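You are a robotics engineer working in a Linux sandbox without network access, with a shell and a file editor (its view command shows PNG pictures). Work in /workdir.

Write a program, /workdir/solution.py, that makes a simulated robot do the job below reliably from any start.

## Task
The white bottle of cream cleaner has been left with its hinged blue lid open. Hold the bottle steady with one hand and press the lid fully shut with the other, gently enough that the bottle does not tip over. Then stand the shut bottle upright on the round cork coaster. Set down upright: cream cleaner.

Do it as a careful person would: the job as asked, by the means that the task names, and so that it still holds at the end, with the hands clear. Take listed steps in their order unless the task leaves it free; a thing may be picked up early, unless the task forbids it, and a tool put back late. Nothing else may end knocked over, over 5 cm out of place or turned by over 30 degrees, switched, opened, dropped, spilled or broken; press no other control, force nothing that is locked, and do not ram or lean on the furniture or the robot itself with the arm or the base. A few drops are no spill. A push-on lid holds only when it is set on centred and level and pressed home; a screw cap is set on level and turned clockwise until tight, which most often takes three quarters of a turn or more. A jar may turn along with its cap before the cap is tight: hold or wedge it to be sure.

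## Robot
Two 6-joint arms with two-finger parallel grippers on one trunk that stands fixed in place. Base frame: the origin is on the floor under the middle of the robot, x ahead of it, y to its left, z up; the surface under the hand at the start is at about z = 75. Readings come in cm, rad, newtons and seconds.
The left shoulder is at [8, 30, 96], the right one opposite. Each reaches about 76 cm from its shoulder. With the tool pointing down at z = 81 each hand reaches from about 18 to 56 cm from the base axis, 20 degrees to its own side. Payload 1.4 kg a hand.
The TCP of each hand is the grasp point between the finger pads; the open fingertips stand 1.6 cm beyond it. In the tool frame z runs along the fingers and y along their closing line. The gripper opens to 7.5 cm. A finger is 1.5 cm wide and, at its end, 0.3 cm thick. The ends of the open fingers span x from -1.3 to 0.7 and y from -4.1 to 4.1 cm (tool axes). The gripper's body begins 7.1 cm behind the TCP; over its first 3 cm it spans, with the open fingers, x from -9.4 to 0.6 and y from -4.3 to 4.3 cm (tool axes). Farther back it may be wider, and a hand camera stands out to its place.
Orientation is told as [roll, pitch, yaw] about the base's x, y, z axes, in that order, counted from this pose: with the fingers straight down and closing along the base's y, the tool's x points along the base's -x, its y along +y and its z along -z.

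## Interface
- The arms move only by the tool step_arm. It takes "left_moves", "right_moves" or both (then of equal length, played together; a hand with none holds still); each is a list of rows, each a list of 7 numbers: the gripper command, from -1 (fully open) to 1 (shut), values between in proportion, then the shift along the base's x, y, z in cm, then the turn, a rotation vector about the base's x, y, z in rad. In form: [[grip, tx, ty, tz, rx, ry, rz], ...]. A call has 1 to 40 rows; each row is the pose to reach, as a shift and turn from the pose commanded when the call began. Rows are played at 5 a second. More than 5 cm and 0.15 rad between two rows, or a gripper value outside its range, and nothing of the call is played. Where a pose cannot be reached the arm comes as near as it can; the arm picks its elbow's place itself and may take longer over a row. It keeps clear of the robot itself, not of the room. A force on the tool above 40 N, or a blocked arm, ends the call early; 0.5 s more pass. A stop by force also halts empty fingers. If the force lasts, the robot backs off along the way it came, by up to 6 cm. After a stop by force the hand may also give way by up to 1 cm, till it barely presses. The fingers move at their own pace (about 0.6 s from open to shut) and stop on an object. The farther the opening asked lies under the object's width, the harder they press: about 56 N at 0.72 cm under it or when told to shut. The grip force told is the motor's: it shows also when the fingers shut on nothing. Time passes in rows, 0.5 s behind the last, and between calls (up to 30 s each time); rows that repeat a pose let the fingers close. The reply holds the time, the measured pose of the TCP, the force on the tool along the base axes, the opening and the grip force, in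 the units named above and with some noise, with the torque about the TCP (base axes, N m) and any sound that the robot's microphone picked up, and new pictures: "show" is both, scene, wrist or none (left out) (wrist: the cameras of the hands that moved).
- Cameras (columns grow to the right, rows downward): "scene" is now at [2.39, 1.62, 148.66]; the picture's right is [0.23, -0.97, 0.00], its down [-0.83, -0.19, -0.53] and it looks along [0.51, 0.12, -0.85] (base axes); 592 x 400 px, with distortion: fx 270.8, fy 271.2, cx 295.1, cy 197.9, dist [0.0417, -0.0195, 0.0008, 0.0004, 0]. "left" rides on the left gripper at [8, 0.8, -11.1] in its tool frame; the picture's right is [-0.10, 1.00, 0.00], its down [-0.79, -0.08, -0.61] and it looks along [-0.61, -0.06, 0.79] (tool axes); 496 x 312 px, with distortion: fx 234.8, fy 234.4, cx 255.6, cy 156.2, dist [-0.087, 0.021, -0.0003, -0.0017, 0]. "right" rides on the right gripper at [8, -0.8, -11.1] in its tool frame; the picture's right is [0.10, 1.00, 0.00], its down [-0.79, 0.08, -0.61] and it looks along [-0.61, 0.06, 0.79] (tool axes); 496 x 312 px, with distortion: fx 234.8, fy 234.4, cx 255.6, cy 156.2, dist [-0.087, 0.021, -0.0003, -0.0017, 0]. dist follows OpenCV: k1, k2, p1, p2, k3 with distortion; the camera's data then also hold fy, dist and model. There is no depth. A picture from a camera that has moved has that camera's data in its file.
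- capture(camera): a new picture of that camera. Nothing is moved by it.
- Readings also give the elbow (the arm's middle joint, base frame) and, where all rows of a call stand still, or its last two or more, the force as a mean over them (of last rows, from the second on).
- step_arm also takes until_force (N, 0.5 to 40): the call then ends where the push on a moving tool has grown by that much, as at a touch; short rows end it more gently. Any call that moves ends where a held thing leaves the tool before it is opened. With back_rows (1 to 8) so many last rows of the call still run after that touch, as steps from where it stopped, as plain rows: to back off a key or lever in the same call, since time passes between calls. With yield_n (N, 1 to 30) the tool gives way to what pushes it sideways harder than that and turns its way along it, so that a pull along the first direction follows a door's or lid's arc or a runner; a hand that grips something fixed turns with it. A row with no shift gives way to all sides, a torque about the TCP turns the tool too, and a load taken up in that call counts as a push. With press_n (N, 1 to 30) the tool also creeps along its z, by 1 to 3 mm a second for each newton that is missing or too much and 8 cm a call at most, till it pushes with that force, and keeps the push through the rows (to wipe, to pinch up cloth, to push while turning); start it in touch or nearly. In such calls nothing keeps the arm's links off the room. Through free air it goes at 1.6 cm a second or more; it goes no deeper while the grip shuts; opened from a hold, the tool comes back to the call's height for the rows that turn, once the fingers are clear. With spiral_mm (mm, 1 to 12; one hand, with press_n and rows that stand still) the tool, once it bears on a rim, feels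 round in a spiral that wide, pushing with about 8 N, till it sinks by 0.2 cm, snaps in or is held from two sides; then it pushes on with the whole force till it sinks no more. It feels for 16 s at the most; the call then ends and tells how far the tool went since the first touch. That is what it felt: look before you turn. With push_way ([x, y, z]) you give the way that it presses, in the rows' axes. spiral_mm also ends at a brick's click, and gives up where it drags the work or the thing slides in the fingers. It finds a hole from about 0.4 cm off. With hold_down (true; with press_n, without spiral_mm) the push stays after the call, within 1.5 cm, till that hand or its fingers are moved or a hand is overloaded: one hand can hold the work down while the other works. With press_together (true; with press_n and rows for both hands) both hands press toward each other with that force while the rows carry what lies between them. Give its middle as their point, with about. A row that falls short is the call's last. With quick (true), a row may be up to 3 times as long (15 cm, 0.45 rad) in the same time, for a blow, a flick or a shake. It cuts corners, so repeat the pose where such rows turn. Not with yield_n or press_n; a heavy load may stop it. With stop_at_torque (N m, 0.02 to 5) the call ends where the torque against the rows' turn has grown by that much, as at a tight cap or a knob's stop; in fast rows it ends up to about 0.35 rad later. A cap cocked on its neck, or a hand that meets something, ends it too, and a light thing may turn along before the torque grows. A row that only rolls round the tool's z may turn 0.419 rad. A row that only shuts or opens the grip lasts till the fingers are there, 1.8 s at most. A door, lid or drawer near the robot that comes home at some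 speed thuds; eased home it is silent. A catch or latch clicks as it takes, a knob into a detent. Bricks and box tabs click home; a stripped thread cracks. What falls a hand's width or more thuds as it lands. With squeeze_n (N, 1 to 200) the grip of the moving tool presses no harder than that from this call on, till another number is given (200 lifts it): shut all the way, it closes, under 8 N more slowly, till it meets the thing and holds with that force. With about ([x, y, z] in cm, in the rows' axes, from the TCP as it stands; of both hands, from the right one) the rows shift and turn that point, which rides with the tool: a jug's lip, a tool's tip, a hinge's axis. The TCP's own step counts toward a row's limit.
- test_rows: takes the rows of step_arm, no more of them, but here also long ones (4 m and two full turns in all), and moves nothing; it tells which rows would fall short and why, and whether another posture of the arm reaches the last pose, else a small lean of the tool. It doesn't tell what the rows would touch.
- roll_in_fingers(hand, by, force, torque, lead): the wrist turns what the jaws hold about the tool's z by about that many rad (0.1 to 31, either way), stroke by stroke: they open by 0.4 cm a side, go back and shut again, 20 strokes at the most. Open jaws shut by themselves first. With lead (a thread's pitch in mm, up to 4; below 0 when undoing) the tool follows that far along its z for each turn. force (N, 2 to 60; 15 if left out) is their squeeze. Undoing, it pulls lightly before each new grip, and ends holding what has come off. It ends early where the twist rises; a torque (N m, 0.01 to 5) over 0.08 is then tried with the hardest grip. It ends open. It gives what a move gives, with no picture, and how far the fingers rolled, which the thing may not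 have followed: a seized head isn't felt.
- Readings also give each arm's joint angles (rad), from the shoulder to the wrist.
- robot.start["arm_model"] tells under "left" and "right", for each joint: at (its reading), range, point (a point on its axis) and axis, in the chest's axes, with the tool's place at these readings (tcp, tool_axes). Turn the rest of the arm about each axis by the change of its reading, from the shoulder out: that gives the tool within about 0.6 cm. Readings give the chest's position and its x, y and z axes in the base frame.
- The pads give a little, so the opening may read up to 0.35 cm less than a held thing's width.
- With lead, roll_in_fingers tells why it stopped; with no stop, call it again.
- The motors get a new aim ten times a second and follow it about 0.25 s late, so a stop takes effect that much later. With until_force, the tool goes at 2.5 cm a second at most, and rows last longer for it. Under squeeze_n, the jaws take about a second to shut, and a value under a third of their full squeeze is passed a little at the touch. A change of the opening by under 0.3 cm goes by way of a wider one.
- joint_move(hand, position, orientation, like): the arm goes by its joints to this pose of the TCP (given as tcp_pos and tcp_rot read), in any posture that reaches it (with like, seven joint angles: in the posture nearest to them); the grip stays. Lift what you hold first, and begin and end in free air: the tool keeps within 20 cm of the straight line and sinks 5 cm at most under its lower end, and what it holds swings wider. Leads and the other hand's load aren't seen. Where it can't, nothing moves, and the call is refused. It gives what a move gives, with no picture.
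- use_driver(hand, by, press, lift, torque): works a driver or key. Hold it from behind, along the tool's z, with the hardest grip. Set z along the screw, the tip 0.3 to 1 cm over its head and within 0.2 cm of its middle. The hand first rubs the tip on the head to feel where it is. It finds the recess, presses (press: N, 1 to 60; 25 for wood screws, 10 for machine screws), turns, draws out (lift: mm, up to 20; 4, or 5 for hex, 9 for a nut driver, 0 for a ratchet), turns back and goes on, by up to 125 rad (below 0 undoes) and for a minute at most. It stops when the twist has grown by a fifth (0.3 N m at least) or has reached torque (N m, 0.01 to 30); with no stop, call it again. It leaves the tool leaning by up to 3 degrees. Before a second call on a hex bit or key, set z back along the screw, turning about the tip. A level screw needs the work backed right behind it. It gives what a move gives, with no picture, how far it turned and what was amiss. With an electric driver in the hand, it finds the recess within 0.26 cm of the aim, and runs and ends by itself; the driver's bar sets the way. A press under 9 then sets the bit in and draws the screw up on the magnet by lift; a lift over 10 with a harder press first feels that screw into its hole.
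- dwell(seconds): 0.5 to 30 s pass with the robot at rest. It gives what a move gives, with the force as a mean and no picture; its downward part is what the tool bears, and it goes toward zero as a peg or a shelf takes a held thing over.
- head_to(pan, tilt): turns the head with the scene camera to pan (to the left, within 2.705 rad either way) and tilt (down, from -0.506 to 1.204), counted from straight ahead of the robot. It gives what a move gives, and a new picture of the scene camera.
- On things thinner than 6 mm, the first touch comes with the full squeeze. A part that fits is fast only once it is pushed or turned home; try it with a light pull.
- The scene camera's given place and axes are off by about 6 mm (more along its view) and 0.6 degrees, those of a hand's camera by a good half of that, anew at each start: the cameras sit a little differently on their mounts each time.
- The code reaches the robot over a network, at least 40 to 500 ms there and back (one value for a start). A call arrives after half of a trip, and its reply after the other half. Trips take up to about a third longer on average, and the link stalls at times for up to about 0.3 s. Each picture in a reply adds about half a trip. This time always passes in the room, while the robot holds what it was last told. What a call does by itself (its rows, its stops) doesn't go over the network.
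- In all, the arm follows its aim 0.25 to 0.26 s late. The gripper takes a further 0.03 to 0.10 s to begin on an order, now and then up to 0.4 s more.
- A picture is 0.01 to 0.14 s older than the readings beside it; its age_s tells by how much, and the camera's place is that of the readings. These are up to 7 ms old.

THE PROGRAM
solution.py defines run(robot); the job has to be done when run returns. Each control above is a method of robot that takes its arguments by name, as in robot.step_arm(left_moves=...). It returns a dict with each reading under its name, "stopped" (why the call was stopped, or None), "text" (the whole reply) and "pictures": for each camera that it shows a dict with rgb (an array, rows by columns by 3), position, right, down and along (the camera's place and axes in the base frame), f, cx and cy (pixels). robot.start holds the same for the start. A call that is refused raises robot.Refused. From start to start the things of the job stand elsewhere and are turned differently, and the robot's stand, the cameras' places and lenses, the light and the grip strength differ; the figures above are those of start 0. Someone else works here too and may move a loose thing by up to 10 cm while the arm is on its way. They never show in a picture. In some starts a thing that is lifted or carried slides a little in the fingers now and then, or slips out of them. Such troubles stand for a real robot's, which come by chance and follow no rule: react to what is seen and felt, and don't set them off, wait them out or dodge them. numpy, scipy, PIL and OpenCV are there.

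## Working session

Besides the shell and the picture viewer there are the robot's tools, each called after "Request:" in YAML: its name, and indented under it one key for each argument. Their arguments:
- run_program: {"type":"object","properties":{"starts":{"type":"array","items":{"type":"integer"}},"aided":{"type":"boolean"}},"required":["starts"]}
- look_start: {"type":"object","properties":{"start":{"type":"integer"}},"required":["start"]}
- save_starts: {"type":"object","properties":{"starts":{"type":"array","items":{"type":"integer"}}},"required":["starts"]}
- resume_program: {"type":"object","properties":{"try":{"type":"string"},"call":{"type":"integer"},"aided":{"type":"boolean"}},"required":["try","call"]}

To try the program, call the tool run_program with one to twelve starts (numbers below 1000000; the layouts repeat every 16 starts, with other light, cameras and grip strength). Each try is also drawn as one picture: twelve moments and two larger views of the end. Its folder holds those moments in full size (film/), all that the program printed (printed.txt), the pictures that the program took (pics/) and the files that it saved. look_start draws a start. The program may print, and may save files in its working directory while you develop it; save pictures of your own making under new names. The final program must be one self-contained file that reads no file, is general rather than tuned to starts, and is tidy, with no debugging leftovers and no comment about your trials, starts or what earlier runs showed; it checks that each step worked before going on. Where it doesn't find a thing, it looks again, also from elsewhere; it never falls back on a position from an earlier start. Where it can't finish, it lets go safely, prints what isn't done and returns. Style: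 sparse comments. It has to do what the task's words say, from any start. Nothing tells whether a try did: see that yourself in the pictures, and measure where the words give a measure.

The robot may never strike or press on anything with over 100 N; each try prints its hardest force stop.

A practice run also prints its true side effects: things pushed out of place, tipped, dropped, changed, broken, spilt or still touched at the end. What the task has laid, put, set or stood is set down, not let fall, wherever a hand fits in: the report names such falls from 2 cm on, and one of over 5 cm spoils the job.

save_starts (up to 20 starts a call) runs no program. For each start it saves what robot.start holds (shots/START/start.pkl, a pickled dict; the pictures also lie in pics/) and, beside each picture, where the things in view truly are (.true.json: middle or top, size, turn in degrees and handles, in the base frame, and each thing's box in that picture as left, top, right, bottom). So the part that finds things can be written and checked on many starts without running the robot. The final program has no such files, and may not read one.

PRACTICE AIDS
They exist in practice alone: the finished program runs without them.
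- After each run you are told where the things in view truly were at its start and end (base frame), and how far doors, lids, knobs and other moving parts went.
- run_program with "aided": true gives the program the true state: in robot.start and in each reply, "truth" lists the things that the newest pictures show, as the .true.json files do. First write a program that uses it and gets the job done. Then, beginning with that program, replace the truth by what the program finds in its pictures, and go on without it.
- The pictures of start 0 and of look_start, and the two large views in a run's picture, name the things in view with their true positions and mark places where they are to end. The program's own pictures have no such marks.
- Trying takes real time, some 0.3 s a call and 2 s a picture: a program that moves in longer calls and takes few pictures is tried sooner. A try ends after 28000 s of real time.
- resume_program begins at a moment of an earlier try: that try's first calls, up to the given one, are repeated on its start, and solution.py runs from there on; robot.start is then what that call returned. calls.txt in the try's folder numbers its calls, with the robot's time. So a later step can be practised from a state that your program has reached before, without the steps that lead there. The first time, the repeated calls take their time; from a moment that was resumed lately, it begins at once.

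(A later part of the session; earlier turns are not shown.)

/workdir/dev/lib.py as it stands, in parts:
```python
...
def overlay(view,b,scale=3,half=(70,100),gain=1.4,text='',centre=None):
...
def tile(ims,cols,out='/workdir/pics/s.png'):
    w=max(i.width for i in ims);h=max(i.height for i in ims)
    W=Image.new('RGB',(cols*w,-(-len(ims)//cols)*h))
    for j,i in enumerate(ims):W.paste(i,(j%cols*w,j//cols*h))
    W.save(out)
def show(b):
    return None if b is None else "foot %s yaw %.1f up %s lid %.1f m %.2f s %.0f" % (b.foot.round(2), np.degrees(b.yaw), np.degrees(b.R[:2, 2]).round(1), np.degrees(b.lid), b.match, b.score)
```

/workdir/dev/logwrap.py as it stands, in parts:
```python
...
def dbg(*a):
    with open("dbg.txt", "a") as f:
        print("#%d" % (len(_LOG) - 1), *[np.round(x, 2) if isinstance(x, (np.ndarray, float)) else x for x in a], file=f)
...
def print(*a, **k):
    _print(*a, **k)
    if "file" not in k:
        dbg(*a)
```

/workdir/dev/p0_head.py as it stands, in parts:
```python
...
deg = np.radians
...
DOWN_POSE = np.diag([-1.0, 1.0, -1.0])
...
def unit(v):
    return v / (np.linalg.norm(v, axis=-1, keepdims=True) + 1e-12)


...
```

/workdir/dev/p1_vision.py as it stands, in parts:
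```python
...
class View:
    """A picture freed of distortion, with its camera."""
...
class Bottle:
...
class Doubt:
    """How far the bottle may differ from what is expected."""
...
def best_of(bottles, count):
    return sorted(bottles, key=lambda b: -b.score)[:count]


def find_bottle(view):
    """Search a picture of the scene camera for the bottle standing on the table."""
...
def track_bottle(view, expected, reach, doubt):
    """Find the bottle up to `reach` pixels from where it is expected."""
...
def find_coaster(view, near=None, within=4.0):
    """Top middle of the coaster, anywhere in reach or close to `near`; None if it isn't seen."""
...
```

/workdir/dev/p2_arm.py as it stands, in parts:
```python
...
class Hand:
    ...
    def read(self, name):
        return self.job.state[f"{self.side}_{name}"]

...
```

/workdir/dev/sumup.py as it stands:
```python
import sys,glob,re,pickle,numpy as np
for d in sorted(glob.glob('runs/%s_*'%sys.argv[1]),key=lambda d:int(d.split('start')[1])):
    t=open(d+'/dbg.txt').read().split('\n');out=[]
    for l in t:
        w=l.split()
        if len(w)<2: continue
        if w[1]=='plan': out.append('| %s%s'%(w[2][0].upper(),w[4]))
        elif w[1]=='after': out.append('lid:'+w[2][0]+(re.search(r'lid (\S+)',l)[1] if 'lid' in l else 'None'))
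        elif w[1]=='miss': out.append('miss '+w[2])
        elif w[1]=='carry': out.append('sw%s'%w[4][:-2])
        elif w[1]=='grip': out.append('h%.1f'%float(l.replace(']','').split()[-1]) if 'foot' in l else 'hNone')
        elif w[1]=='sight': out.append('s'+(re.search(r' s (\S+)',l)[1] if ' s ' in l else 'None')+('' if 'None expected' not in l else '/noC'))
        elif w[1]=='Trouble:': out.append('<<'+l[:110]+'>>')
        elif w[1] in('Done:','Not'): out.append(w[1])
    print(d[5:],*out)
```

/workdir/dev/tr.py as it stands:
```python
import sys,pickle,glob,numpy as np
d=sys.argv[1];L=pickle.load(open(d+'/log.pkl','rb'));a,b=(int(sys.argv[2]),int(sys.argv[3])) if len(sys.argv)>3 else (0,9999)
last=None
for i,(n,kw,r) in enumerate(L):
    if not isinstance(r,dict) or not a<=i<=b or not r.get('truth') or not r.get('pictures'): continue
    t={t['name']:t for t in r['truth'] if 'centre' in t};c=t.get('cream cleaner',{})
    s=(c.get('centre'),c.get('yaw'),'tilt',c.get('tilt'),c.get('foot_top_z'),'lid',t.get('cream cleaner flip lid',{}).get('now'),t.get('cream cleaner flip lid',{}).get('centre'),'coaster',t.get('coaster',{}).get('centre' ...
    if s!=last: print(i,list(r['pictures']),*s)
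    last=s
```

Request:
run_program:
  starts: [4,5,8,9,10,11,13,14,15]
  aided: true

```text
start 4: the program ran to its end; ended at 93 s after 46 calls; force stops 0; side effects: none; picture: runs/019_start4/film.png
truly, at the start (base frame, cm): cream cleaner middle [44.4, -1.0, 85.3], turned 93.0 degrees; cream cleaner flip lid middle [42.4, -1.1, 97.7], turned to 80.0 degrees (shut 0.0, open 150.0); coaster top [48.2, 16.8, 75.6], turned 38.0 degrees; mug middle [56.5, -30.0, 79.7], turned -125.0 degrees; coaster middle [48.2, 16.8, 75.3], turned 38.0 degrees; sundries drawer middle [44.7, -35.2, 63.8], slid to 0.0 (shut 0.0, open 31.0); cutlery drawer middle [44.7, 23.5, 63.8], slid to 0.0 (shut 0.0, open 31.0); tea bag middle [57.5, -46.5, 76.1]; saucer middle [57.5, -46.5, 76.0], turned -90.0 degrees; sugar bowl lid middle [57.0, -63.5, 82.6], turned -90.0 degrees; sugar bowl middle [57.0, -63.5, 78.2], turned -90.0 degrees; white tray middle [72.6, 47.9, 75.8], turned -87.0 degrees; face cloth middle [72.4, 49.3, 76.4], its own corners [[58.9, 44.6, 77.3], [59.1, 53.7, 77.3], [85.3, 53.6, 77.0], [85.0, 44.4, 76.7]], 36% lying open; kettle lid middle [79.1, 19.7, 92.5], turned -13.0 degrees; kettle base middle [78.9, 19.8, 76.1], turned -13.0 degrees; steel kettle middle [81.6, 19.2, 85.2], turned -13.0 degrees
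truly, at the end (base frame, cm): cream cleaner middle [47.1, 17.1, 85.8], turned 105.0 degrees; cream cleaner flip lid middle [47.1, 17.1, 96.6], turned to -0.0 degrees (shut 0.0, open 150.0); mug middle [56.5, -30.0, 79.7], turned -125.0 degrees; coaster middle [48.2, 16.8, 75.3], turned 38.0 degrees; tea bag middle [57.5, -46.5, 76.1]; saucer middle [57.5, -46.5, 76.0], turned -90.0 degrees; cutlery drawer middle [44.7, 23.5, 63.8], slid to 0.0 (shut 0.0, open 31.0); sundries drawer middle [44.7, -35.2, 63.8], slid to 0.0 (shut 0.0, open 31.0); sugar bowl lid middle [57.0, -63.5, 82.6], turned -90.0 degrees; sugar bowl middle [57.0, -63.5, 78.2], turned -90.0 degrees
truly, parts that move: cream cleaner flip lid turns from 0 (shut) to 150 (open) degrees: 80 at the start, -0 to 80 on the way, -0 at the end; sundries drawer slides from 0 (shut) to 310 (open) mm: 0 at the start, 0 to 0 on the way, 0 at the end; cutlery drawer slides from 0 (shut) to 310 (open) mm: 0 at the start, 0 to 0 on the way, 0 at the end; kettle switch turns from 0 (shut) to 14 (open) degrees: 0 at the start, 0 to 0 on the way, 0 at the end
Done: the lid is shut and the bottle stands on the coaster.

start 5: the program ran to its end; ended at 83 s after 38 calls; force stops 0; side effects: none; picture: runs/019_start5/film.png
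truly, at the start (base frame, cm): cream cleaner middle [57.5, -10.3, 85.3], turned 104.0 degrees; cream cleaner flip lid middle [55.5, -10.8, 97.7], turned to 80.0 degrees (shut 0.0, open 150.0); coaster top [46.9, 11.6, 75.6], turned 40.0 degrees; coaster middle [46.9, 11.6, 75.3], turned 40.0 degrees; mug middle [66.5, -35.0, 79.7], turned -125.0 degrees; sundries drawer middle [54.7, -40.2, 63.8], slid to 0.0 (shut 0.0, open 31.0); cutlery drawer middle [54.7, 18.5, 63.8], slid to 0.0 (shut 0.0, open 31.0); saucer middle [67.5, -51.5, 76.0], turned -90.0 degrees
truly, at the end (base frame, cm): cream cleaner middle [46.2, 11.5, 85.8], turned 102.0 degrees; cream cleaner flip lid middle [46.2, 11.6, 96.6], turned to -0.0 degrees (shut 0.0, open 150.0); coaster middle [46.9, 11.6, 75.3], turned 40.0 degrees; mug middle [66.5, -35.0, 79.7], turned -125.0 degrees; sundries drawer middle [54.7, -40.2, 63.8], slid to 0.0 (shut 0.0, open 31.0); cutlery drawer middle [54.7, 18.5, 63.8], slid to 0.0 (shut 0.0, open 31.0); tea bag middle [67.5, -51.5, 76.1]; saucer middle [67.5, -51.5, 76.0], turned -90.0 degrees
truly, parts that move: cream cleaner flip lid turns from 0 (shut) to 150 (open) degrees: 80 at the start, -0 to 80 on the way, -0 at the end; sundries drawer slides from 0 (shut) to 310 (open) mm: 0 at the start, 0 to 0 on the way, 0 at the end; cutlery drawer slides from 0 (shut) to 310 (open) mm: 0 at the start, 0 to 0 on the way, 0 at the end
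Done: the lid is shut and the bottle stands on the coaster.

start 8: the program ran to its end; ended at 81 s after 37 calls; force stops 0; side effects: none; picture: runs/019_start8/film.png
truly, at the start (base frame, cm): cream cleaner middle [52.2, -6.6, 85.3], turned 81.0 degrees; cream cleaner flip lid middle [50.2, -6.3, 97.7], turned to 80.0 degrees (shut 0.0, open 150.0); coaster top [52.9, 13.6, 75.6], turned 109.0 degrees; coaster middle [52.9, 13.6, 75.3], turned 109.0 degrees; mug middle [66.5, -40.0, 79.7], turned -125.0 degrees; sundries drawer middle [54.7, -45.2, 63.8], slid to 0.0 (shut 0.0, open 31.0); cutlery drawer middle [54.7, 13.5, 63.8], slid to 0.0 (shut 0.0, open 31.0); tea bag middle [67.5, -56.5, 76.1]; saucer middle [67.5, -56.5, 76.0], turned -90.0 degrees
truly, at the end (base frame, cm): cream cleaner middle [53.1, 13.6, 85.8], turned 80.0 degrees; cream cleaner flip lid middle [53.1, 13.6, 96.6], turned to -0.0 degrees (shut 0.0, open 150.0); coaster top [52.9, 13.7, 75.6], turned 109.0 degrees; coaster middle [52.9, 13.7, 75.3], turned 109.0 degrees; mug middle [66.5, -40.0, 79.7], turned -125.0 degrees; sundries drawer middle [54.7, -45.2, 63.8], slid to 0.0 (shut 0.0, open 31.0)
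truly, parts that move: cream cleaner flip lid turns from 0 (shut) to 150 (open) degrees: 80 at the start, -0 to 80 on the way, -0 at the end; sundries drawer slides from 0 (shut) to 310 (open) mm: 0 at the start, 0 to 0 on the way, 0 at the end; cutlery drawer slides from 0 (shut) to 310 (open) mm: 0 at the start, 0 to 0 on the way, 0 at the end
Done: the lid is shut and the bottle stands on the coaster.

start 9: the program ran to its end; ended at 217 s after 94 calls; force stops 0; side effects: cream cleaner tipped; picture: runs/019_start9/film.png
truly, at the start (base frame, cm): cream cleaner middle [50.6, -6.5, 85.3], turned 12.0 degrees; cream cleaner flip lid middle [50.2, -4.5, 97.7], turned to 80.0 degrees (shut 0.0, open 150.0); coaster top [42.0, 8.3, 75.6], turned 7.0 degrees; coaster middle [42.0, 8.3, 75.3], turned 7.0 degrees; mug middle [61.5, -40.0, 79.7], turned -125.0 degrees; sundries drawer middle [49.7, -45.2, 63.8], slid to 0.0 (shut 0.0, open 31.0); cutlery drawer middle [49.7, 13.5, 63.8], slid to 0.0 (shut 0.0, open 31.0); tea bag middle [62.5, -56.5, 76.1]; saucer middle [62.5, -56.5, 76.0], turned -90.0 degrees; face cloth middle [77.4, 39.3, 76.4], its own corners [[63.9, 34.6, 77.3], [64.1, 43.7, 77.3], [90.3, 43.6, 77.0], [90.0, 34.4, 76.7]], 36% lying open; white tray middle [77.6, 37.9, 75.8], turned -87.0 degrees; water bottle middle [82.4, -18.9, 85.4], turned 162.0 degrees; bottle cap middle [82.4, -18.9, 95.5], turned 162.0 degrees
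truly, at the end (base frame, cm): cream cleaner middle [41.9, 6.2, 77.9], turned 50.0 degrees; cream cleaner flip lid middle [33.7, 13.1, 78.6], turned to 0.0 degrees (shut 0.0, open 150.0); coaster top [40.1, 9.9, 75.7], turned 3.0 degrees; coaster middle [40.1, 9.9, 75.4], turned 3.0 degrees; mug middle [61.5, -40.0, 79.7], turned -125.0 degrees; sundries drawer middle [49.7, -45.2, 63.8], slid to 0.0 (shut 0.0, open 31.0); tea bag middle [62.5, -56.5, 76.1]; saucer middle [62.5, -56.5, 76.0], turned -90.0 degrees; cutlery drawer middle [49.7, 13.5, 63.8], slid to 0.0 (shut 0.0, open 31.0)
truly, parts that move: cream cleaner flip lid turns from 0 (shut) to 150 (open) degrees: 80 at the start, -0 to 80 on the way, 0 at the end; sundries drawer slides from 0 (shut) to 310 (open) mm: 0 at the start, 0 to 0 on the way, 0 at the end; cutlery drawer slides from 0 (shut) to 310 (open) mm: 0 at the start, 0 to 0 on the way, 0 at the end; kettle switch turns from 0 (shut) to 14 (open) degrees: 0 at the start, 0 to 0 on the way, 0 at the end; right wardrobe door turns from 0 (shut) to 86 (open) degrees: 0 at the start, 0 to 0 on the way, 0 at the end
Trouble: the right arm was stopped in row 15 (right hand): the held thing left the tool; the commanded pose is now the measured one
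Trouble: the bottle isn't in the fingers
Trouble: the coaster isn't to be seen
Trouble: the coaster isn't to be seen
Trouble: the coaster isn't to be seen
Trouble: the coaster isn't to be seen

start 10: the program ran to its end; ended at 81 s after 44 calls; force stops 0; side effects: none; picture: runs/019_start10/film.png
truly, at the start (base frame, cm): cream cleaner middle [47.9, -7.8, 85.3], turned 83.0 degrees; cream cleaner flip lid middle [45.9, -7.5, 97.7], turned to 80.0 degrees (shut 0.0, open 150.0); coaster top [48.6, 13.2, 75.6], turned 41.0 degrees; coaster middle [48.6, 13.2, 75.3], turned 41.0 degrees; mug middle [61.5, -40.0, 79.7], turned -125.0 degrees; sundries drawer middle [49.7, -45.2, 63.8], slid to 0.0 (shut 0.0, open 31.0); cutlery drawer middle [49.7, 13.5, 63.8], slid to 0.0 (shut 0.0, open 31.0); tea bag middle [62.5, -56.5, 76.1]; saucer middle [62.5, -56.5, 76.0], turned -90.0 degrees; face cloth middle [77.4, 39.3, 76.4], its own corners [[63.9, 34.6, 77.3], [64.1, 43.7, 77.3], [90.3, 43.6, 77.0], [90.0, 34.4, 76.7]], 36% lying open; white tray middle [77.6, 37.9, 75.8], turned -87.0 degrees; water bottle middle [82.4, -18.9, 85.4], turned 162.0 degrees; bottle cap middle [82.4, -18.9, 95.5], turned 162.0 degrees
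truly, at the end (base frame, cm): cream cleaner middle [48.5, 13.2, 85.8], turned 82.0 degrees; cream cleaner flip lid middle [48.5, 13.2, 96.6], turned to -0.0 degrees (shut 0.0, open 150.0); coaster top [48.6, 13.3, 75.6], turned 41.0 degrees; mug middle [61.5, -40.0, 79.7], turned -125.0 degrees; coaster middle [48.6, 13.3, 75.3], turned 41.0 degrees; sundries drawer middle [49.7, -45.2, 63.8], slid to 0.0 (shut 0.0, open 31.0); tea bag middle [62.5, -56.5, 76.1]; saucer middle [62.5, -56.5, 76.0], turned -90.0 degrees; cutlery drawer middle [49.7, 13.5, 63.8], slid to 0.0 (shut 0.0, open 31.0)
truly, parts that move: cream cleaner flip lid turns from 0 (shut) to 150 (open) degrees: 80 at the start, -0 to 80 on the way, -0 at the end; sundries drawer slides from 0 (shut) to 310 (open) mm: 0 at the start, 0 to 0 on the way, 0 at the end; cutlery drawer slides from 0 (shut) to 310 (open) mm: 0 at the start, 0 to 0 on the way, 0 at the end; kettle switch turns from 0 (shut) to 14 (open) degrees: 0 at the start, 0 to 0 on the way, 0 at the end
Done: the lid is shut and the bottle stands on the coaster.

start 11: the program ran to its end; ended at 83 s after 37 calls; force stops 0; side effects: none; picture: runs/019_start11/film.png
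truly, at the start (base frame, cm): cream cleaner middle [50.9, -3.2, 85.3], turned -29.0 degrees; cream cleaner flip lid middle [51.9, -1.4, 97.7], turned to 80.0 degrees (shut 0.0, open 150.0); coaster top [45.2, 16.1, 75.6], turned 5.0 degrees; coaster middle [45.2, 16.1, 75.3], turned 5.0 degrees; mug middle [61.5, -30.0, 79.7], turned -125.0 degrees; sundries drawer middle [49.7, -35.2, 63.8], slid to 0.0 (shut 0.0, open 31.0); cutlery drawer middle [49.7, 23.5, 63.8], slid to 0.0 (shut 0.0, open 31.0); saucer middle [62.5, -46.5, 76.0], turned -90.0 degrees; sugar bowl lid middle [62.0, -63.5, 82.6], turned -90.0 degrees; sugar bowl middle [62.0, -63.5, 78.2], turned -90.0 degrees; white tray middle [77.6, 47.9, 75.8], turned -87.0 degrees; face cloth middle [77.4, 49.3, 76.4], its own corners [[63.9, 44.6, 77.3], [64.1, 53.7, 77.3], [90.3, 53.6, 77.0], [90.0, 44.4, 76.7]], 36% lying open
truly, at the end (base frame, cm): cream cleaner middle [44.8, 16.1, 85.8], turned -29.0 degrees; cream cleaner flip lid middle [44.8, 16.1, 96.6], turned to -0.0 degrees (shut 0.0, open 150.0); coaster middle [45.2, 16.1, 75.3], turned 5.0 degrees; mug middle [61.5, -30.0, 79.7], turned -125.0 degrees; tea bag middle [62.5, -46.5, 76.1]; saucer middle [62.5, -46.5, 76.0], turned -90.0 degrees; cutlery drawer middle [49.7, 23.5, 63.8], slid to 0.0 (shut 0.0, open 31.0); sundries drawer middle [49.7, -35.2, 63.8], slid to 0.0 (shut 0.0, open 31.0); sugar bowl lid middle [62.0, -63.5, 82.6], turned -90.0 degrees
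truly, parts that move: cream cleaner flip lid turns from 0 (shut) to 150 (open) degrees: 80 at the start, -0 to 80 on the way, -0 at the end; sundries drawer slides from 0 (shut) to 310 (open) mm: 0 at the start, 0 to 0 on the way, 0 at the end; cutlery drawer slides from 0 (shut) to 310 (open) mm: 0 at the start, 0 to 0 on the way, 0 at the end; kettle switch turns from 0 (shut) to 14 (open) degrees: 0 at the start, 0 to 0 on the way, 0 at the end
Done: the lid is shut and the bottle stands on the coaster.

start 13: the program ran to its end; ended at 74 s after 41 calls; force stops 0; side effects: none; picture: runs/019_start13/film.png
truly, at the start (base frame, cm): cream cleaner middle [48.1, -5.8, 85.3], turned 136.0 degrees; cream cleaner flip lid middle [46.7, -7.3, 97.7], turned to 80.0 degrees (shut 0.0, open 150.0); coaster top [47.7, 13.2, 75.6], turned 74.0 degrees; coaster middle [47.7, 13.2, 75.3], turned 74.0 degrees; mug middle [66.5, -30.0, 79.7], turned -125.0 degrees; sundries drawer middle [54.7, -35.2, 63.8], slid to 0.0 (shut 0.0, open 31.0); cutlery drawer middle [54.7, 23.5, 63.8], slid to 0.0 (shut 0.0, open 31.0); saucer middle [67.5, -46.5, 76.0], turned -90.0 degrees; sugar bowl lid middle [67.0, -63.5, 82.6], turned -90.0 degrees; sugar bowl middle [67.0, -63.5, 78.2], turned -90.0 degrees
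truly, at the end (base frame, cm): cream cleaner middle [46.8, 13.1, 85.8], turned 136.0 degrees; cream cleaner flip lid middle [46.8, 13.1, 96.6], turned to -0.0 degrees (shut 0.0, open 150.0); coaster middle [47.7, 13.2, 75.3], turned 74.0 degrees; mug middle [66.5, -30.0, 79.7], turned -125.0 degrees; sundries drawer middle [54.7, -35.2, 63.8], slid to 0.0 (shut 0.0, open 31.0); cutlery drawer middle [54.7, 23.5, 63.8], slid to 0.0 (shut 0.0, open 31.0); tea bag middle [67.5, -46.5, 76.1]; saucer middle [67.5, -46.5, 76.0], turned -90.0 degrees
truly, parts that move: cream cleaner flip lid turns from 0 (shut) to 150 (open) degrees: 80 at the start, -0 to 80 on the way, -0 at the end; sundries drawer slides from 0 (shut) to 310 (open) mm: 0 at the start, 0 to 0 on the way, 0 at the end; cutlery drawer slides from 0 (shut) to 310 (open) mm: 0 at the start, 0 to 0 on the way, 0 at the end
Done: the lid is shut and the bottle stands on the coaster.

start 14: the program ran to its end; ended at 126 s after 71 calls; force stops 0; side effects: none; picture: runs/019_start14/film.png
truly, at the start (base frame, cm): cream cleaner middle [52.5, -5.8, 85.3], turned -11.0 degrees; cream cleaner flip lid middle [52.9, -3.8, 97.7], turned to 80.0 degrees (shut 0.0, open 150.0); coaster top [51.5, 20.2, 75.6], turned 63.0 degrees; coaster middle [51.5, 20.2, 75.3], turned 63.0 degrees; mug middle [66.5, -35.0, 79.7], turned -125.0 degrees; sundries drawer middle [54.7, -40.2, 63.8], slid to 0.0 (shut 0.0, open 31.0); cutlery drawer middle [54.7, 18.5, 63.8], slid to 0.0 (shut 0.0, open 31.0); tea bag middle [67.5, -51.5, 76.1]; saucer middle [67.5, -51.5, 76.0], turned -90.0 degrees
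truly, at the end (base frame, cm): cream cleaner middle [51.0, 20.3, 85.8], turned -26.0 degrees; cream cleaner flip lid middle [51.0, 20.2, 96.6], turned to -0.0 degrees (shut 0.0, open 150.0); coaster middle [51.5, 20.2, 75.3], turned 63.0 degrees; mug middle [66.5, -35.0, 79.7], turned -125.0 degrees; sundries drawer middle [54.7, -40.2, 63.8], slid to 0.0 (shut 0.0, open 31.0); cutlery drawer middle [54.7, 18.5, 63.8], slid to 0.0 (shut 0.0, open 31.0); tea bag middle [67.5, -51.5, 76.1]; saucer middle [67.5, -51.5, 76.0], turned -90.0 degrees
truly, parts that move: cream cleaner flip lid turns from 0 (shut) to 150 (open) degrees: 80 at the start, -0 to 80 on the way, -0 at the end; sundries drawer slides from 0 (shut) to 310 (open) mm: 0 at the start, 0 to 0 on the way, 0 at the end; cutlery drawer slides from 0 (shut) to 310 (open) mm: 0 at the start, 0 to 0 on the way, 0 at the end
Trouble: the left arm was stopped in row 15 (left hand): the held thing left the tool; the commanded pose is now the measured one
Done: the lid is shut and the bottle stands on the coaster.

start 15: the program ran to its end; ended at 76 s after 38 calls; force stops 0; side effects: none; picture: runs/019_start15/film.png
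truly, at the start (base frame, cm): cream cleaner middle [41.2, -10.8, 85.3], turned -174.0 degrees; cream cleaner flip lid middle [41.4, -12.8, 97.7], turned to 80.0 degrees (shut 0.0, open 150.0); coaster top [44.2, 19.8, 75.6], turned -152.0 degrees; coaster middle [44.2, 19.8, 75.3], turned -152.0 degrees; mug middle [61.5, -35.0, 79.7], turned -125.0 degrees; sundries drawer middle [49.7, -40.2, 63.8], slid to 0.0 (shut 0.0, open 31.0); cutlery drawer middle [49.7, 18.5, 63.8], slid to 0.0 (shut 0.0, open 31.0); tea bag middle [62.5, -51.5, 76.1]; saucer middle [62.5, -51.5, 76.0], turned -90.0 degrees; white tray middle [77.6, 42.9, 75.8], turned -87.0 degrees; face cloth middle [77.4, 44.3, 76.4], its own corners [[63.9, 39.6, 77.3], [64.1, 48.7, 77.3], [90.3, 48.6, 77.0], [90.0, 39.4, 76.7]], 36% lying open; sugar bowl lid middle [62.0, -68.5, 82.6], turned -90.0 degrees
truly, at the end (base frame, cm): cream cleaner middle [43.1, 19.1, 85.8], turned -95.0 degrees; cream cleaner flip lid middle [43.1, 19.1, 96.6], turned to -0.0 degrees (shut 0.0, open 150.0); coaster middle [44.2, 19.9, 75.3], turned -152.0 degrees; mug middle [61.5, -35.0, 79.7], turned -125.0 degrees; sundries drawer middle [49.7, -40.2, 63.8], slid to 0.0 (shut 0.0, open 31.0); tea bag middle [62.5, -51.5, 76.1]; saucer middle [62.5, -51.5, 76.0], turned -90.0 degrees; cutlery drawer middle [49.7, 18.5, 63.8], slid to 0.0 (shut 0.0, open 31.0)
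truly, parts that move: cream cleaner flip lid turns from 0 (shut) to 150 (open) degrees: 80 at the start, -0 to 80 on the way, -0 at the end; sundries drawer slides from 0 (shut) to 310 (open) mm: 0 at the start, 0 to 0 on the way, 0 at the end; cutlery drawer slides from 0 (shut) to 310 (open) mm: 0 at the start, 0 to 0 on the way, 0 at the end
Done: the lid is shut and the bottle stands on the coaster.
```

```bash
cd /workdir && python dev/sumup.py 019; for s in 9 14; do echo == $s; sed -n '/after/,$p' runs/019_start$s/dbg.txt | cut -c1-170 | head -34 | grep -v "move err.*load 0.0.*None"; python dev/tr.py runs/019_start$s 27 60; done
```

```text
019_start4 | L0 h12.4 h12.4 lid:T-0.8 h12.4 s52 miss 17.76 sw10 h12.5 s65 miss 1.21 sw0 h12.4 s61 miss 0.79 Done:
019_start5 | L0 h11.9 h11.9 lid:T-1.1 h11.9 s67 miss 24.53 sw0 h12.0 s59 miss 0.73 Done:
019_start8 | R0 h12.2 h12.1 lid:T0.5 h12.1 s66 miss 20.27 sw0 h12.2 s59 miss 0.91 Done:
019_start9 | R0 h12.0 h12.0 lid:T1.8 h12.0 sNone miss 16.66 sw60 <<#31 Trouble: the right arm was stopped in row 15 (right hand): the held thing left the tool; the commanded pos>> | R0 h12.5 h12.5 sNone miss 16.65 sw50 <<#49 Trouble: the bottle isn't in the fingers>> <<#62 Trouble: the coaster isn't to be seen>> <<#72 Trouble: the coaster isn't to be seen>> <<#82 Trouble: the coaster isn't to be seen>> <<#92 Trouble: the coaster isn't to be seen>>
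019_start10 | R0 h11.7 h11.7 lid:T-0.2 h11.6 s74 miss 21.3 sw0 h11.7 s58 miss 1.02 sw0 h11.6 s60 miss 0.33 Done:
019_start11 | L0 h12.4 h12.4 lid:T-0.8 h12.4 s51/noC miss 20.43 sw0 h12.4 s51 miss 0.76 Done:
019_start13 | L0 h11.6 h11.6 lid:T0.5 h12.0 s51/noC miss 19.17 sw0 h11.8 s64 miss 0.4 Done:
019_start14 | L0 h12.2 h12.2 lid:T21.5 h12.2 lid:F2.1 h12.2 sNone/noC miss 25.92 sw-20 <<#45 Trouble: the left arm was stopped in row 15 (left hand): the held thing left the tool; the commanded pose >> | L0 h12.2 h12.2 s9/noC miss 24.43 sw-10 h12.1 s46 miss 0.58 Done:
019_start15 | R1 h12.0 h12.0 lid:T-1.1 h12.0 s34 miss 30.54 sw80 h12.0 s62 miss 0.27 Done:
== 9
#27 after True foot [51.46 -6.85 74.8 ] yaw 9.8 up [-0.6 -1.8] lid 1.8 m 0.68 s 34
#28 width 4.49 32.4
#29 grip foot [51.   -5.3  76.32] yaw 9.9 up [-2.2 -3. ] lid -0.0 m 0.66 s 39 [-0.02  0.1  11.96]
#30 sight None [41.11  8.3  75.6 ] expected [50.26 -5.63 75.  ]
#30 miss 16.66
#30 carry plan 6.07 60.0
#31 Trouble: the right arm was stopped in row 15 (right hand): the held thing left the tool; the commanded pose is now the measured one
#32 before opening foot [50.17 -5.23 76.63] yaw 17.6 up [-2.8  6. ] lid -0.1 m 0.59 s 13
#34 released foot [50.16 -5.04 76.51] yaw 19.6 up [-1.   1.2] lid -0.1 m 0.53 s 13 [-1.92 -2.97]
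#37 survey foot [49.58 -6.31 74.97] yaw -165.3 up [ 0.  -0.1] lid -5.7 m 0.61 s 57 [41.11  8.24 75.6 ]
#37 plan right -1 0 6.12
#39 first foot [51.33 -5.45 76.52] yaw 17.3 up [-1.1 -2.5] lid 2.7 m 0.86 s 82
#41 at 8 foot [50.94 -5.61 76.5 ] yaw 17.2 up [-0.8 -2.5] lid -1.4 m 0.83 s 52 miss [0.51 0.29 0.11] 0.74
#43 at 0.0 foot [50.83 -5.63 76.28] yaw 15.8 up [-1.5 -2.5] lid -1.4 m 0.68 s 43 miss [ 0.18 -0.09  0.33] 1.8
#44 width 4.47 32.5
#45 grip foot [50.87 -5.6  76.29] yaw 15.8 up [-1.9 -2.8] lid -1.4 m 0.67 s 34 [ 0.36  0.14 12.47]
#45 width 4.47 32.5
#46 grip foot [50.9  -5.61 76.3 ] yaw 15.6 up [-2.1 -2.9] lid -1.4 m 0.66 s 34 [ 0.36  0.15 12.46]
#47 sight None [41.12  8.32 75.6 ] expected [50.02 -5.75 75.  ]
#47 miss 16.65
#47 carry plan 6.82 50.0
#49 width 4.24 11.3
#49 Trouble: the bottle isn't in the fingers
#50 before opening None
#52 released foot [42.18 10.81 76.28] yaw 69.0 up [-0.5 -2. ] lid -1.4 m 0.66 s 34 [-0.43 -1.94]
27 ['left'] [50.6, -6.5, 85.3] 12.0 tilt 0 [75.0, 95.5] lid -0.0 [50.6, -6.6, 96.0] coaster [42.0, 8.3, 75.3]
29 ['right'] [50.6, -6.5, 85.3] 12.0 tilt 0 [75.0, 95.5] lid -0.0 [50.6, -6.5, 96.0] coaster [42.0, 8.3, 75.3]
32 ['right'] [49.7, -5.0, 85.4] 21.0 tilt 9 [74.9, 95.9] lid 0.1 [49.1, -3.5, 96.0] coaster [42.0, 8.3, 75.3]
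34 ['right'] [50.0, -5.8, 85.4] 21.0 tilt 4 [74.9, 95.8] lid 0.0 [49.7, -5.0, 96.1] coaster [42.0, 8.3, 75.3]
37 ['scene'] [50.3, -6.5, 85.3] 19.0 tilt 0 [75.0, 95.5] lid -0.0 [50.3, -6.6, 96.0] coaster [42.0, 8.3, 75.3]
45 ['right'] [50.3, -6.6, 85.3] 19.0 tilt 0 [75.0, 95.6] lid -0.0 [50.3, -6.6, 96.0] coaster [42.0, 8.3, 75.3]
46 ['right'] [50.3, -6.6, 85.3] 19.0 tilt 0 [75.0, 95.5] lid -0.0 [50.3, -6.6, 96.0] coaster [42.0, 8.3, 75.3]
50 ['right'] [45.2, 4.5, 85.1] 69.0 tilt 30 [74.3, 96.0] lid -0.0 [41.5, 8.3, 94.5] coaster [42.0, 8.3, 75.3]
52 ['right'] [41.9, 6.2, 77.9] 50.0 tilt 86 [74.8, 81.0] lid 0.0 [33.7, 13.1, 78.6] coaster [40.1, 9.9, 75.4]
60 ['scene'] [41.9, 6.2, 77.9] 50.0 tilt 86 [74.8, 81.0] lid 0.0 [33.7, 13.1, 78.6] coaster None
== 14
#25 after True foot [51.06 -6.06 75.12] yaw -13.4 up [ 2.6 -1.5] lid 21.5 m 0.38 s 12
#25 width 4.48 30.9
#26 grip foot [53.03 -6.31 74.92] yaw -9.3 up [0.5 0.1] lid 80.4 m 0.77 s 31 [ 0.06  0.28 12.16]
#28 lid foot [50.97 -5.22 74.71] yaw -13.4 up [ 2.8 -0.8] lid 15.5 m 0.63 s 19 [ 0.3  -0.06 25.1 ]
#30 lid foot [51.56 -5.47 74.56] yaw -13.5 up [ 2.5 -0.1] lid 20.2 m 0.44 s 12 [-0.55 -0.84 22.82]
#31 press [-0.01 -0.62 22.82] 0.0 [1.8, 1.0, 0.9] None
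#32 press [ 0.14 -0.56 22.62] 0.18 [0.8, 1.8, 0.9] None
#33 press [ 0.15 -0.58 22.14] 0.11 [1.1, 0.7, 1.9] None
#34 press [ 0.3  -0.45 22.12] 0.47 [3.1, 1.3, 4.6] None
#35 press [ 0.39 -0.32 22.13] 0.87 [5.6, 1.7, 7.6] None
#36 press [ 0.42 -0.26 22.12] 1.25 [3.7, 1.5, 5.1] None
#37 press [ 0.74 -0.03 22.11] 1.6 [1.8, 0.1, 3.4] None
#38 press [ 1.09  0.23 22.1 ] 1.96 [-0.9, 0.7, 4.5] None
#39 press [ 1.41  0.42 22.09] 2.32 [1.5, 0.7, 5.3] None
#41 after False foot [51.39 -5.88 74.8 ] yaw -13.5 up [ 2.7 -0.7] lid 2.1 m 0.48 s 16
#42 width 4.48 31.1
#43 grip foot [53.06 -6.33 74.93] yaw -9.3 up [0.6 0.1] lid 0.0 m 0.66 s 28 [ 0.04  0.29 12.15]
#44 sight None None expected [52.45 -6.7  75.  ]
#44 miss 25.92
#44 carry plan 5.72 -20.0
#45 Trouble: the left arm was stopped in row 15 (left hand): the held thing left the tool; the commanded pose is now the measured one
#46 before opening foot [51.84 -4.96 75.23] yaw -16.0 up [3.8 5.9] lid -0.0 m 0.59 s 13
#48 released foot [51.96 -4.7  75.06] yaw -14.4 up [ 2.4 -0.1] lid -0.1 m 0.58 s 12 [0.67 0.21]
#51 survey foot [51.92 -5.24 74.85] yaw -16.1 up [0.2 0.1] lid -2.5 m 0.70 s 63 [51.06 19.22 75.6 ]
#51 plan left 1 0 6.13
#53 first foot [52.34 -4.48 74.55] yaw -14.6 up [ 1.3 -0.8] lid 2.4 m 0.81 s 59
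28 ['right'] [52.5, -5.8, 85.3] -11.0 tilt 0 [75.0, 95.6] lid -0.0 [52.5, -5.9, 96.0] coaster [51.5, 20.2, 75.3]
41 ['right'] [52.6, -5.8, 85.3] -11.0 tilt 0 [75.0, 95.6] lid -0.0 [52.6, -5.9, 96.0] coaster [51.5, 20.2, 75.3]
44 ['scene'] [52.6, -5.8, 85.3] -11.0 tilt 0 [75.0, 95.6] lid -0.0 [52.6, -5.9, 96.0] coaster None
46 ['left'] [52.2, -3.2, 85.4] -16.0 tilt 6 [74.9, 95.9] lid 0.1 [52.5, -2.1, 96.1] coaster None
48 ['left'] [52.0, -4.2, 85.3] -16.0 tilt 1 [75.0, 95.6] lid 0.0 [52.0, -4.1, 96.1] coaster None
51 ['scene'] [51.9, -4.3, 85.3] -16.0 tilt 0 [75.0, 95.5] lid -0.0 [51.9, -4.4, 96.0] coaster [51.5, 20.2, 75.3]
```

View /workdir/runs/019_start9/film.png

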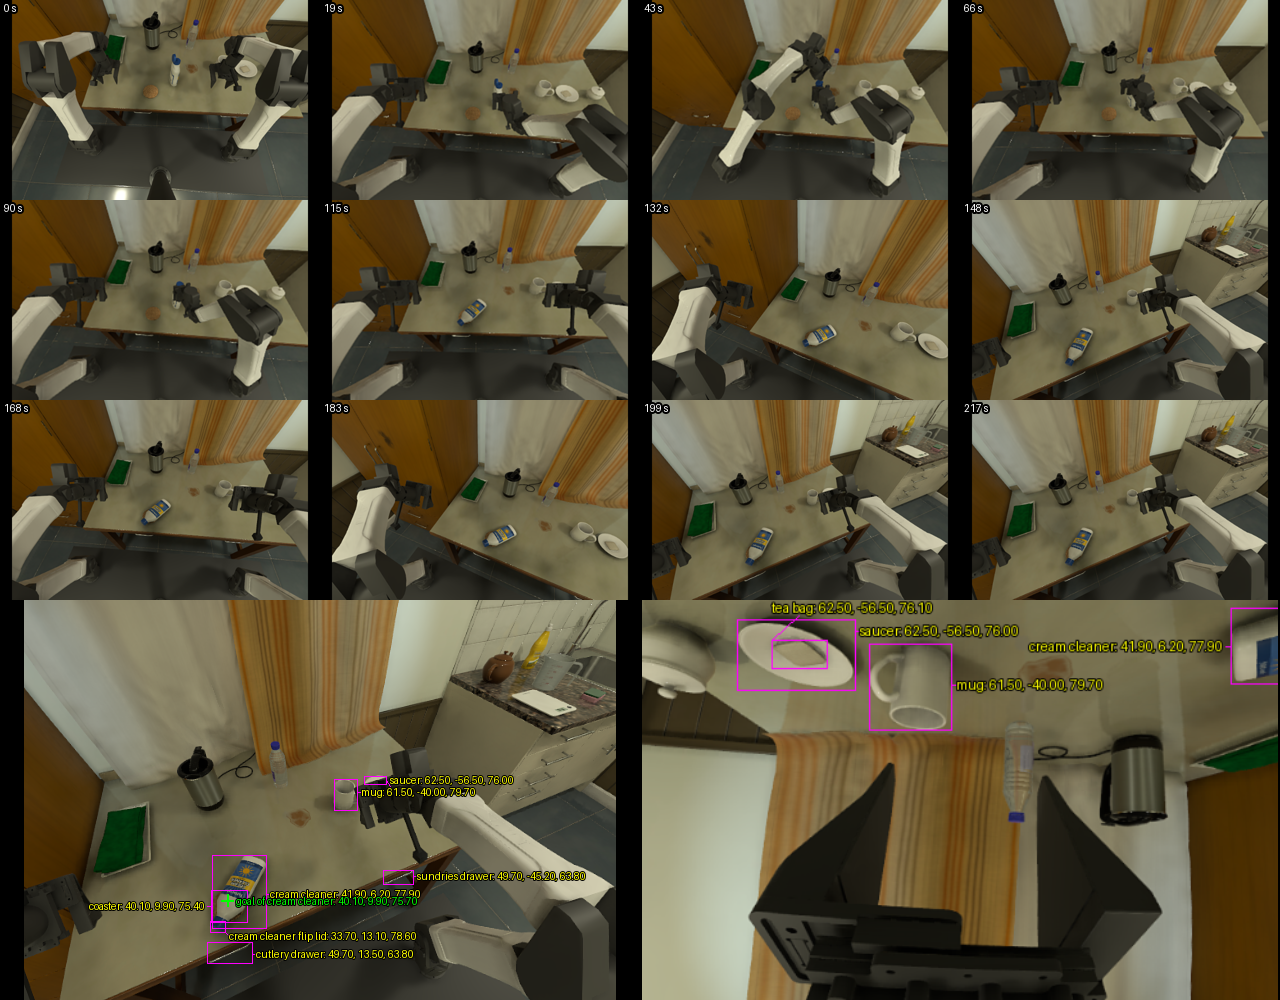

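```bash
cd /workdir && cat > dev/t_lean.py <<'EOF'
exec(open('dev/lib.py').read())
def pose(r,side): return np.array(r[side+'_tcp_pos']),Rot.from_euler('xyz',r[side+'_tcp_rot']).as_matrix()@DOWN_POSE
ims=[]
for d,k,k0,side,foot0,end in (('019_start9',32,29,'right',[51,-5.3,76.32],1),('019_start9',50,46,'right',[50.9,-5.61,76.3],1),('019_start14',46,43,'left',[53.06,-6.33,74.93],1),('007_start1',35,31,'left',[40.3,-8.06,76.68],-1)):
    L=pickle.load(open(f'runs/{d}/log.pkl','rb'));st=lambda k:next(r for n,kw,r in L[k::-1] if 'left_tcp_pos' in r)
    p,R=pose(st(k),side);v=View(L[k][2]['pictures'][side],True);foot0=np.array(foot0)
    print(d,k,'hand moved',(p-pose(st(k0),side)[0]).round(1),'width',st(k)[side+'_gripper_width'],st(k)[side+'_finger_force'])
    fits=[];t=time.time()
    for share in np.linspace(0,1,7):
        foot=foot0+share*np.r_[(p-foot0)[:2],0]
        z=unit(p-foot);y=unit(np.cross(z,end*R[:,2]));b=Bottle(foot,np.column_stack([np.cross(y,z),y,z]),0.0)
        f=track_bottle(v,b,40,Doubt(deg(5),deg(4),1.0,deg(1)));print('   ',round(share,2),show(f))
        if f: fits.append(f)
    print(time.time()-t)
    ims.append(overlay(v,best_of(fits,1)[0] if fits else None,scale=1,half=(248,156),centre=(248,156)))
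tile(ims,2)
EOF
python dev/t_lean.py
cat > dev/t_off.py <<'EOF'
exec(open('dev/lib.py').read())
import re
np.set_printoptions(precision=2,suppress=True,linewidth=170)
for d in sorted(sum([glob.glob('runs/%s*'%a) for a in sys.argv[1:]],[])):
    L=pickle.load(open(d+'/log.pkl','rb'));txt=open(d+'/dbg.txt').read()
    if 'Done' not in txt: continue
    T={t['name']:t for t in L[-1][2]['truth'] if 'centre' in t};true=(np.array(T['cream cleaner']['centre'])-T['coaster']['centre'])[:2]
    l=[l for l in txt.split('\n') if ' sight ' in l][-1];v=[np.array(x.split(),float) for x in re.findall(r'\[(.*?)\]',l)]
    view=View(L[-1][2]['pictures']['scene'],False);b=find_bottle(view);c=find_coaster(view,b.foot)
    b2=upright_=Bottle(np.r_[b.foot[:2]*0.99,75.6],b.R,0.0);b2=track_bottle(view,b2,5,Doubt(deg(0.5),deg(4),0.1,deg(1)))
    print(d[5:],'true',true,'sight err',(v[0]-v[2])[:2]-true if len(v)==4 else None,'up',v[1],'cap-based',(v[0][:2]+15*np.radians(v[1])-v[2][:2])-true if len(v)==4 else None,'survey err',(b2.foot-c)[:2]-true)
EOF
python dev/t_off.py 019
```

```text
019_start9 32 hand moved [-0.1  3.3  8.2] width 4.19 6.8
    0.0 foot [50.13 -5.25 76.62] yaw 17.6 up [-2.7  6. ] lid -0.0 m 0.59 s 15
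    0.17 foot [50.13 -5.25 76.62] yaw 17.5 up [-2.7  6. ] lid -0.1 m 0.59 s 14
    0.33 foot [50.14 -5.27 76.63] yaw 17.2 up [-2.7  6.1] lid -0.0 m 0.60 s 15
    0.5 foot [50.14 -5.26 76.63] yaw 17.3 up [-2.7  6.1] lid -0.0 m 0.59 s 14
    0.67 foot [50.13 -5.22 76.62] yaw 17.7 up [-2.7  6. ] lid -0.0 m 0.59 s 14
    0.83 foot [50.12 -5.23 76.62] yaw 17.8 up [-2.7  6. ] lid -0.0 m 0.58 s 14
    1.0 foot [50.13 -5.22 76.62] yaw 17.8 up [-2.7  5.9] lid -0.0 m 0.59 s 14
1.2290840148925781
019_start9 50 hand moved [-8.7 16.2  5.9] width 4.24 11.3
    0.0 None
    0.17 None
    0.33 None
    0.5 foot [48.28  1.49 77.4 ] yaw 63.2 up [-18.6  20.1] lid 0.1 m 0.38 s 11
    0.67 None
    0.83 None
    1.0 None
1.2186555862426758
019_start14 46 hand moved [0.9 3.1 8.1] width 4.16 0.1
    0.0 foot [51.81 -5.   75.23] yaw -16.4 up [3.9 6.1] lid -0.0 m 0.60 s 13
    0.17 foot [51.81 -5.   75.23] yaw -16.4 up [3.9 6. ] lid 0.0 m 0.59 s 13
    0.33 foot [51.81 -4.99 75.23] yaw -16.4 up [3.9 6. ] lid 0.0 m 0.59 s 13
    0.5 foot [51.81 -4.99 75.23] yaw -16.4 up [3.9 6. ] lid 0.0 m 0.59 s 13
    0.67 foot [51.8  -4.99 75.23] yaw -16.2 up [4. 6.] lid -0.0 m 0.60 s 14
    0.83 foot [51.81 -4.98 75.23] yaw -16.2 up [3.9 6. ] lid 0.0 m 0.61 s 14
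    1.0 foot [51.81 -4.97 75.23] yaw -16.3 up [3.9 6. ] lid 0.0 m 0.59 s 13
1.1126811504364014
007_start1 35 hand moved [ 0.9 -0.5  5.3] width 4.07 29.6
    0.0 foot [40.28 -9.87 76.58] yaw -178.5 up [-1.2  8.8] lid 0.1 m 0.34 s 8
    0.17 None
    0.33 None
    0.5 None
    0.67 foot [40.28 -9.87 76.58] yaw -178.6 up [-1.2  8.8] lid 0.0 m 0.34 s 8
    0.83 foot [40.3  -9.87 76.59] yaw -178.6 up [-1.2  8.8] lid 0.0 m 0.34 s 8
    1.0 foot [40.3  -9.87 76.59] yaw -178.6 up [-1.2  8.8] lid 0.0 m 0.34 s 8
1.5181610584259033
019_start10 true [-0.1 -0.1] sight err [0.42 0.05] up [-0.5  2.4] cap-based [0.29 0.68] survey err [0.41 0.07]
019_start11 true [-0.4  0. ] sight err [1.08 0.34] up [ 0.9 -0.4] cap-based [1.32 0.24] survey err [0.48 0.29]
019_start13 true [-0.9 -0.1] sight err [0.56 0.31] up [0.8 0.2] cap-based [0.77 0.36] survey err [0.26 0.15]
019_start14 true [-0.5  0.1] sight err [0.78 0.38] up [0.8 0.4] cap-based [0.99 0.48] survey err [0.48 0.17]
019_start15 true [-1.1 -0.8] sight err [1.2 0.5] up [1.1 0.7] cap-based [1.49 0.68] survey err [0.37 0.21]
019_start4 true [-1.1  0.3] sight err [0.41 0.08] up [-0.1  0.5] cap-based [0.38 0.21] survey err [ 0.2  -0.02]
019_start5 true [-0.7 -0.1] sight err [ 0.   -0.07] up [0.6 0.8] cap-based [0.16 0.14] survey err [0.16 0.09]
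019_start8 true [ 0.2 -0.1] sight err [0.7  0.16] up [0.6 1.2] cap-based [0.86 0.47] survey err [0.47 0.11]
```

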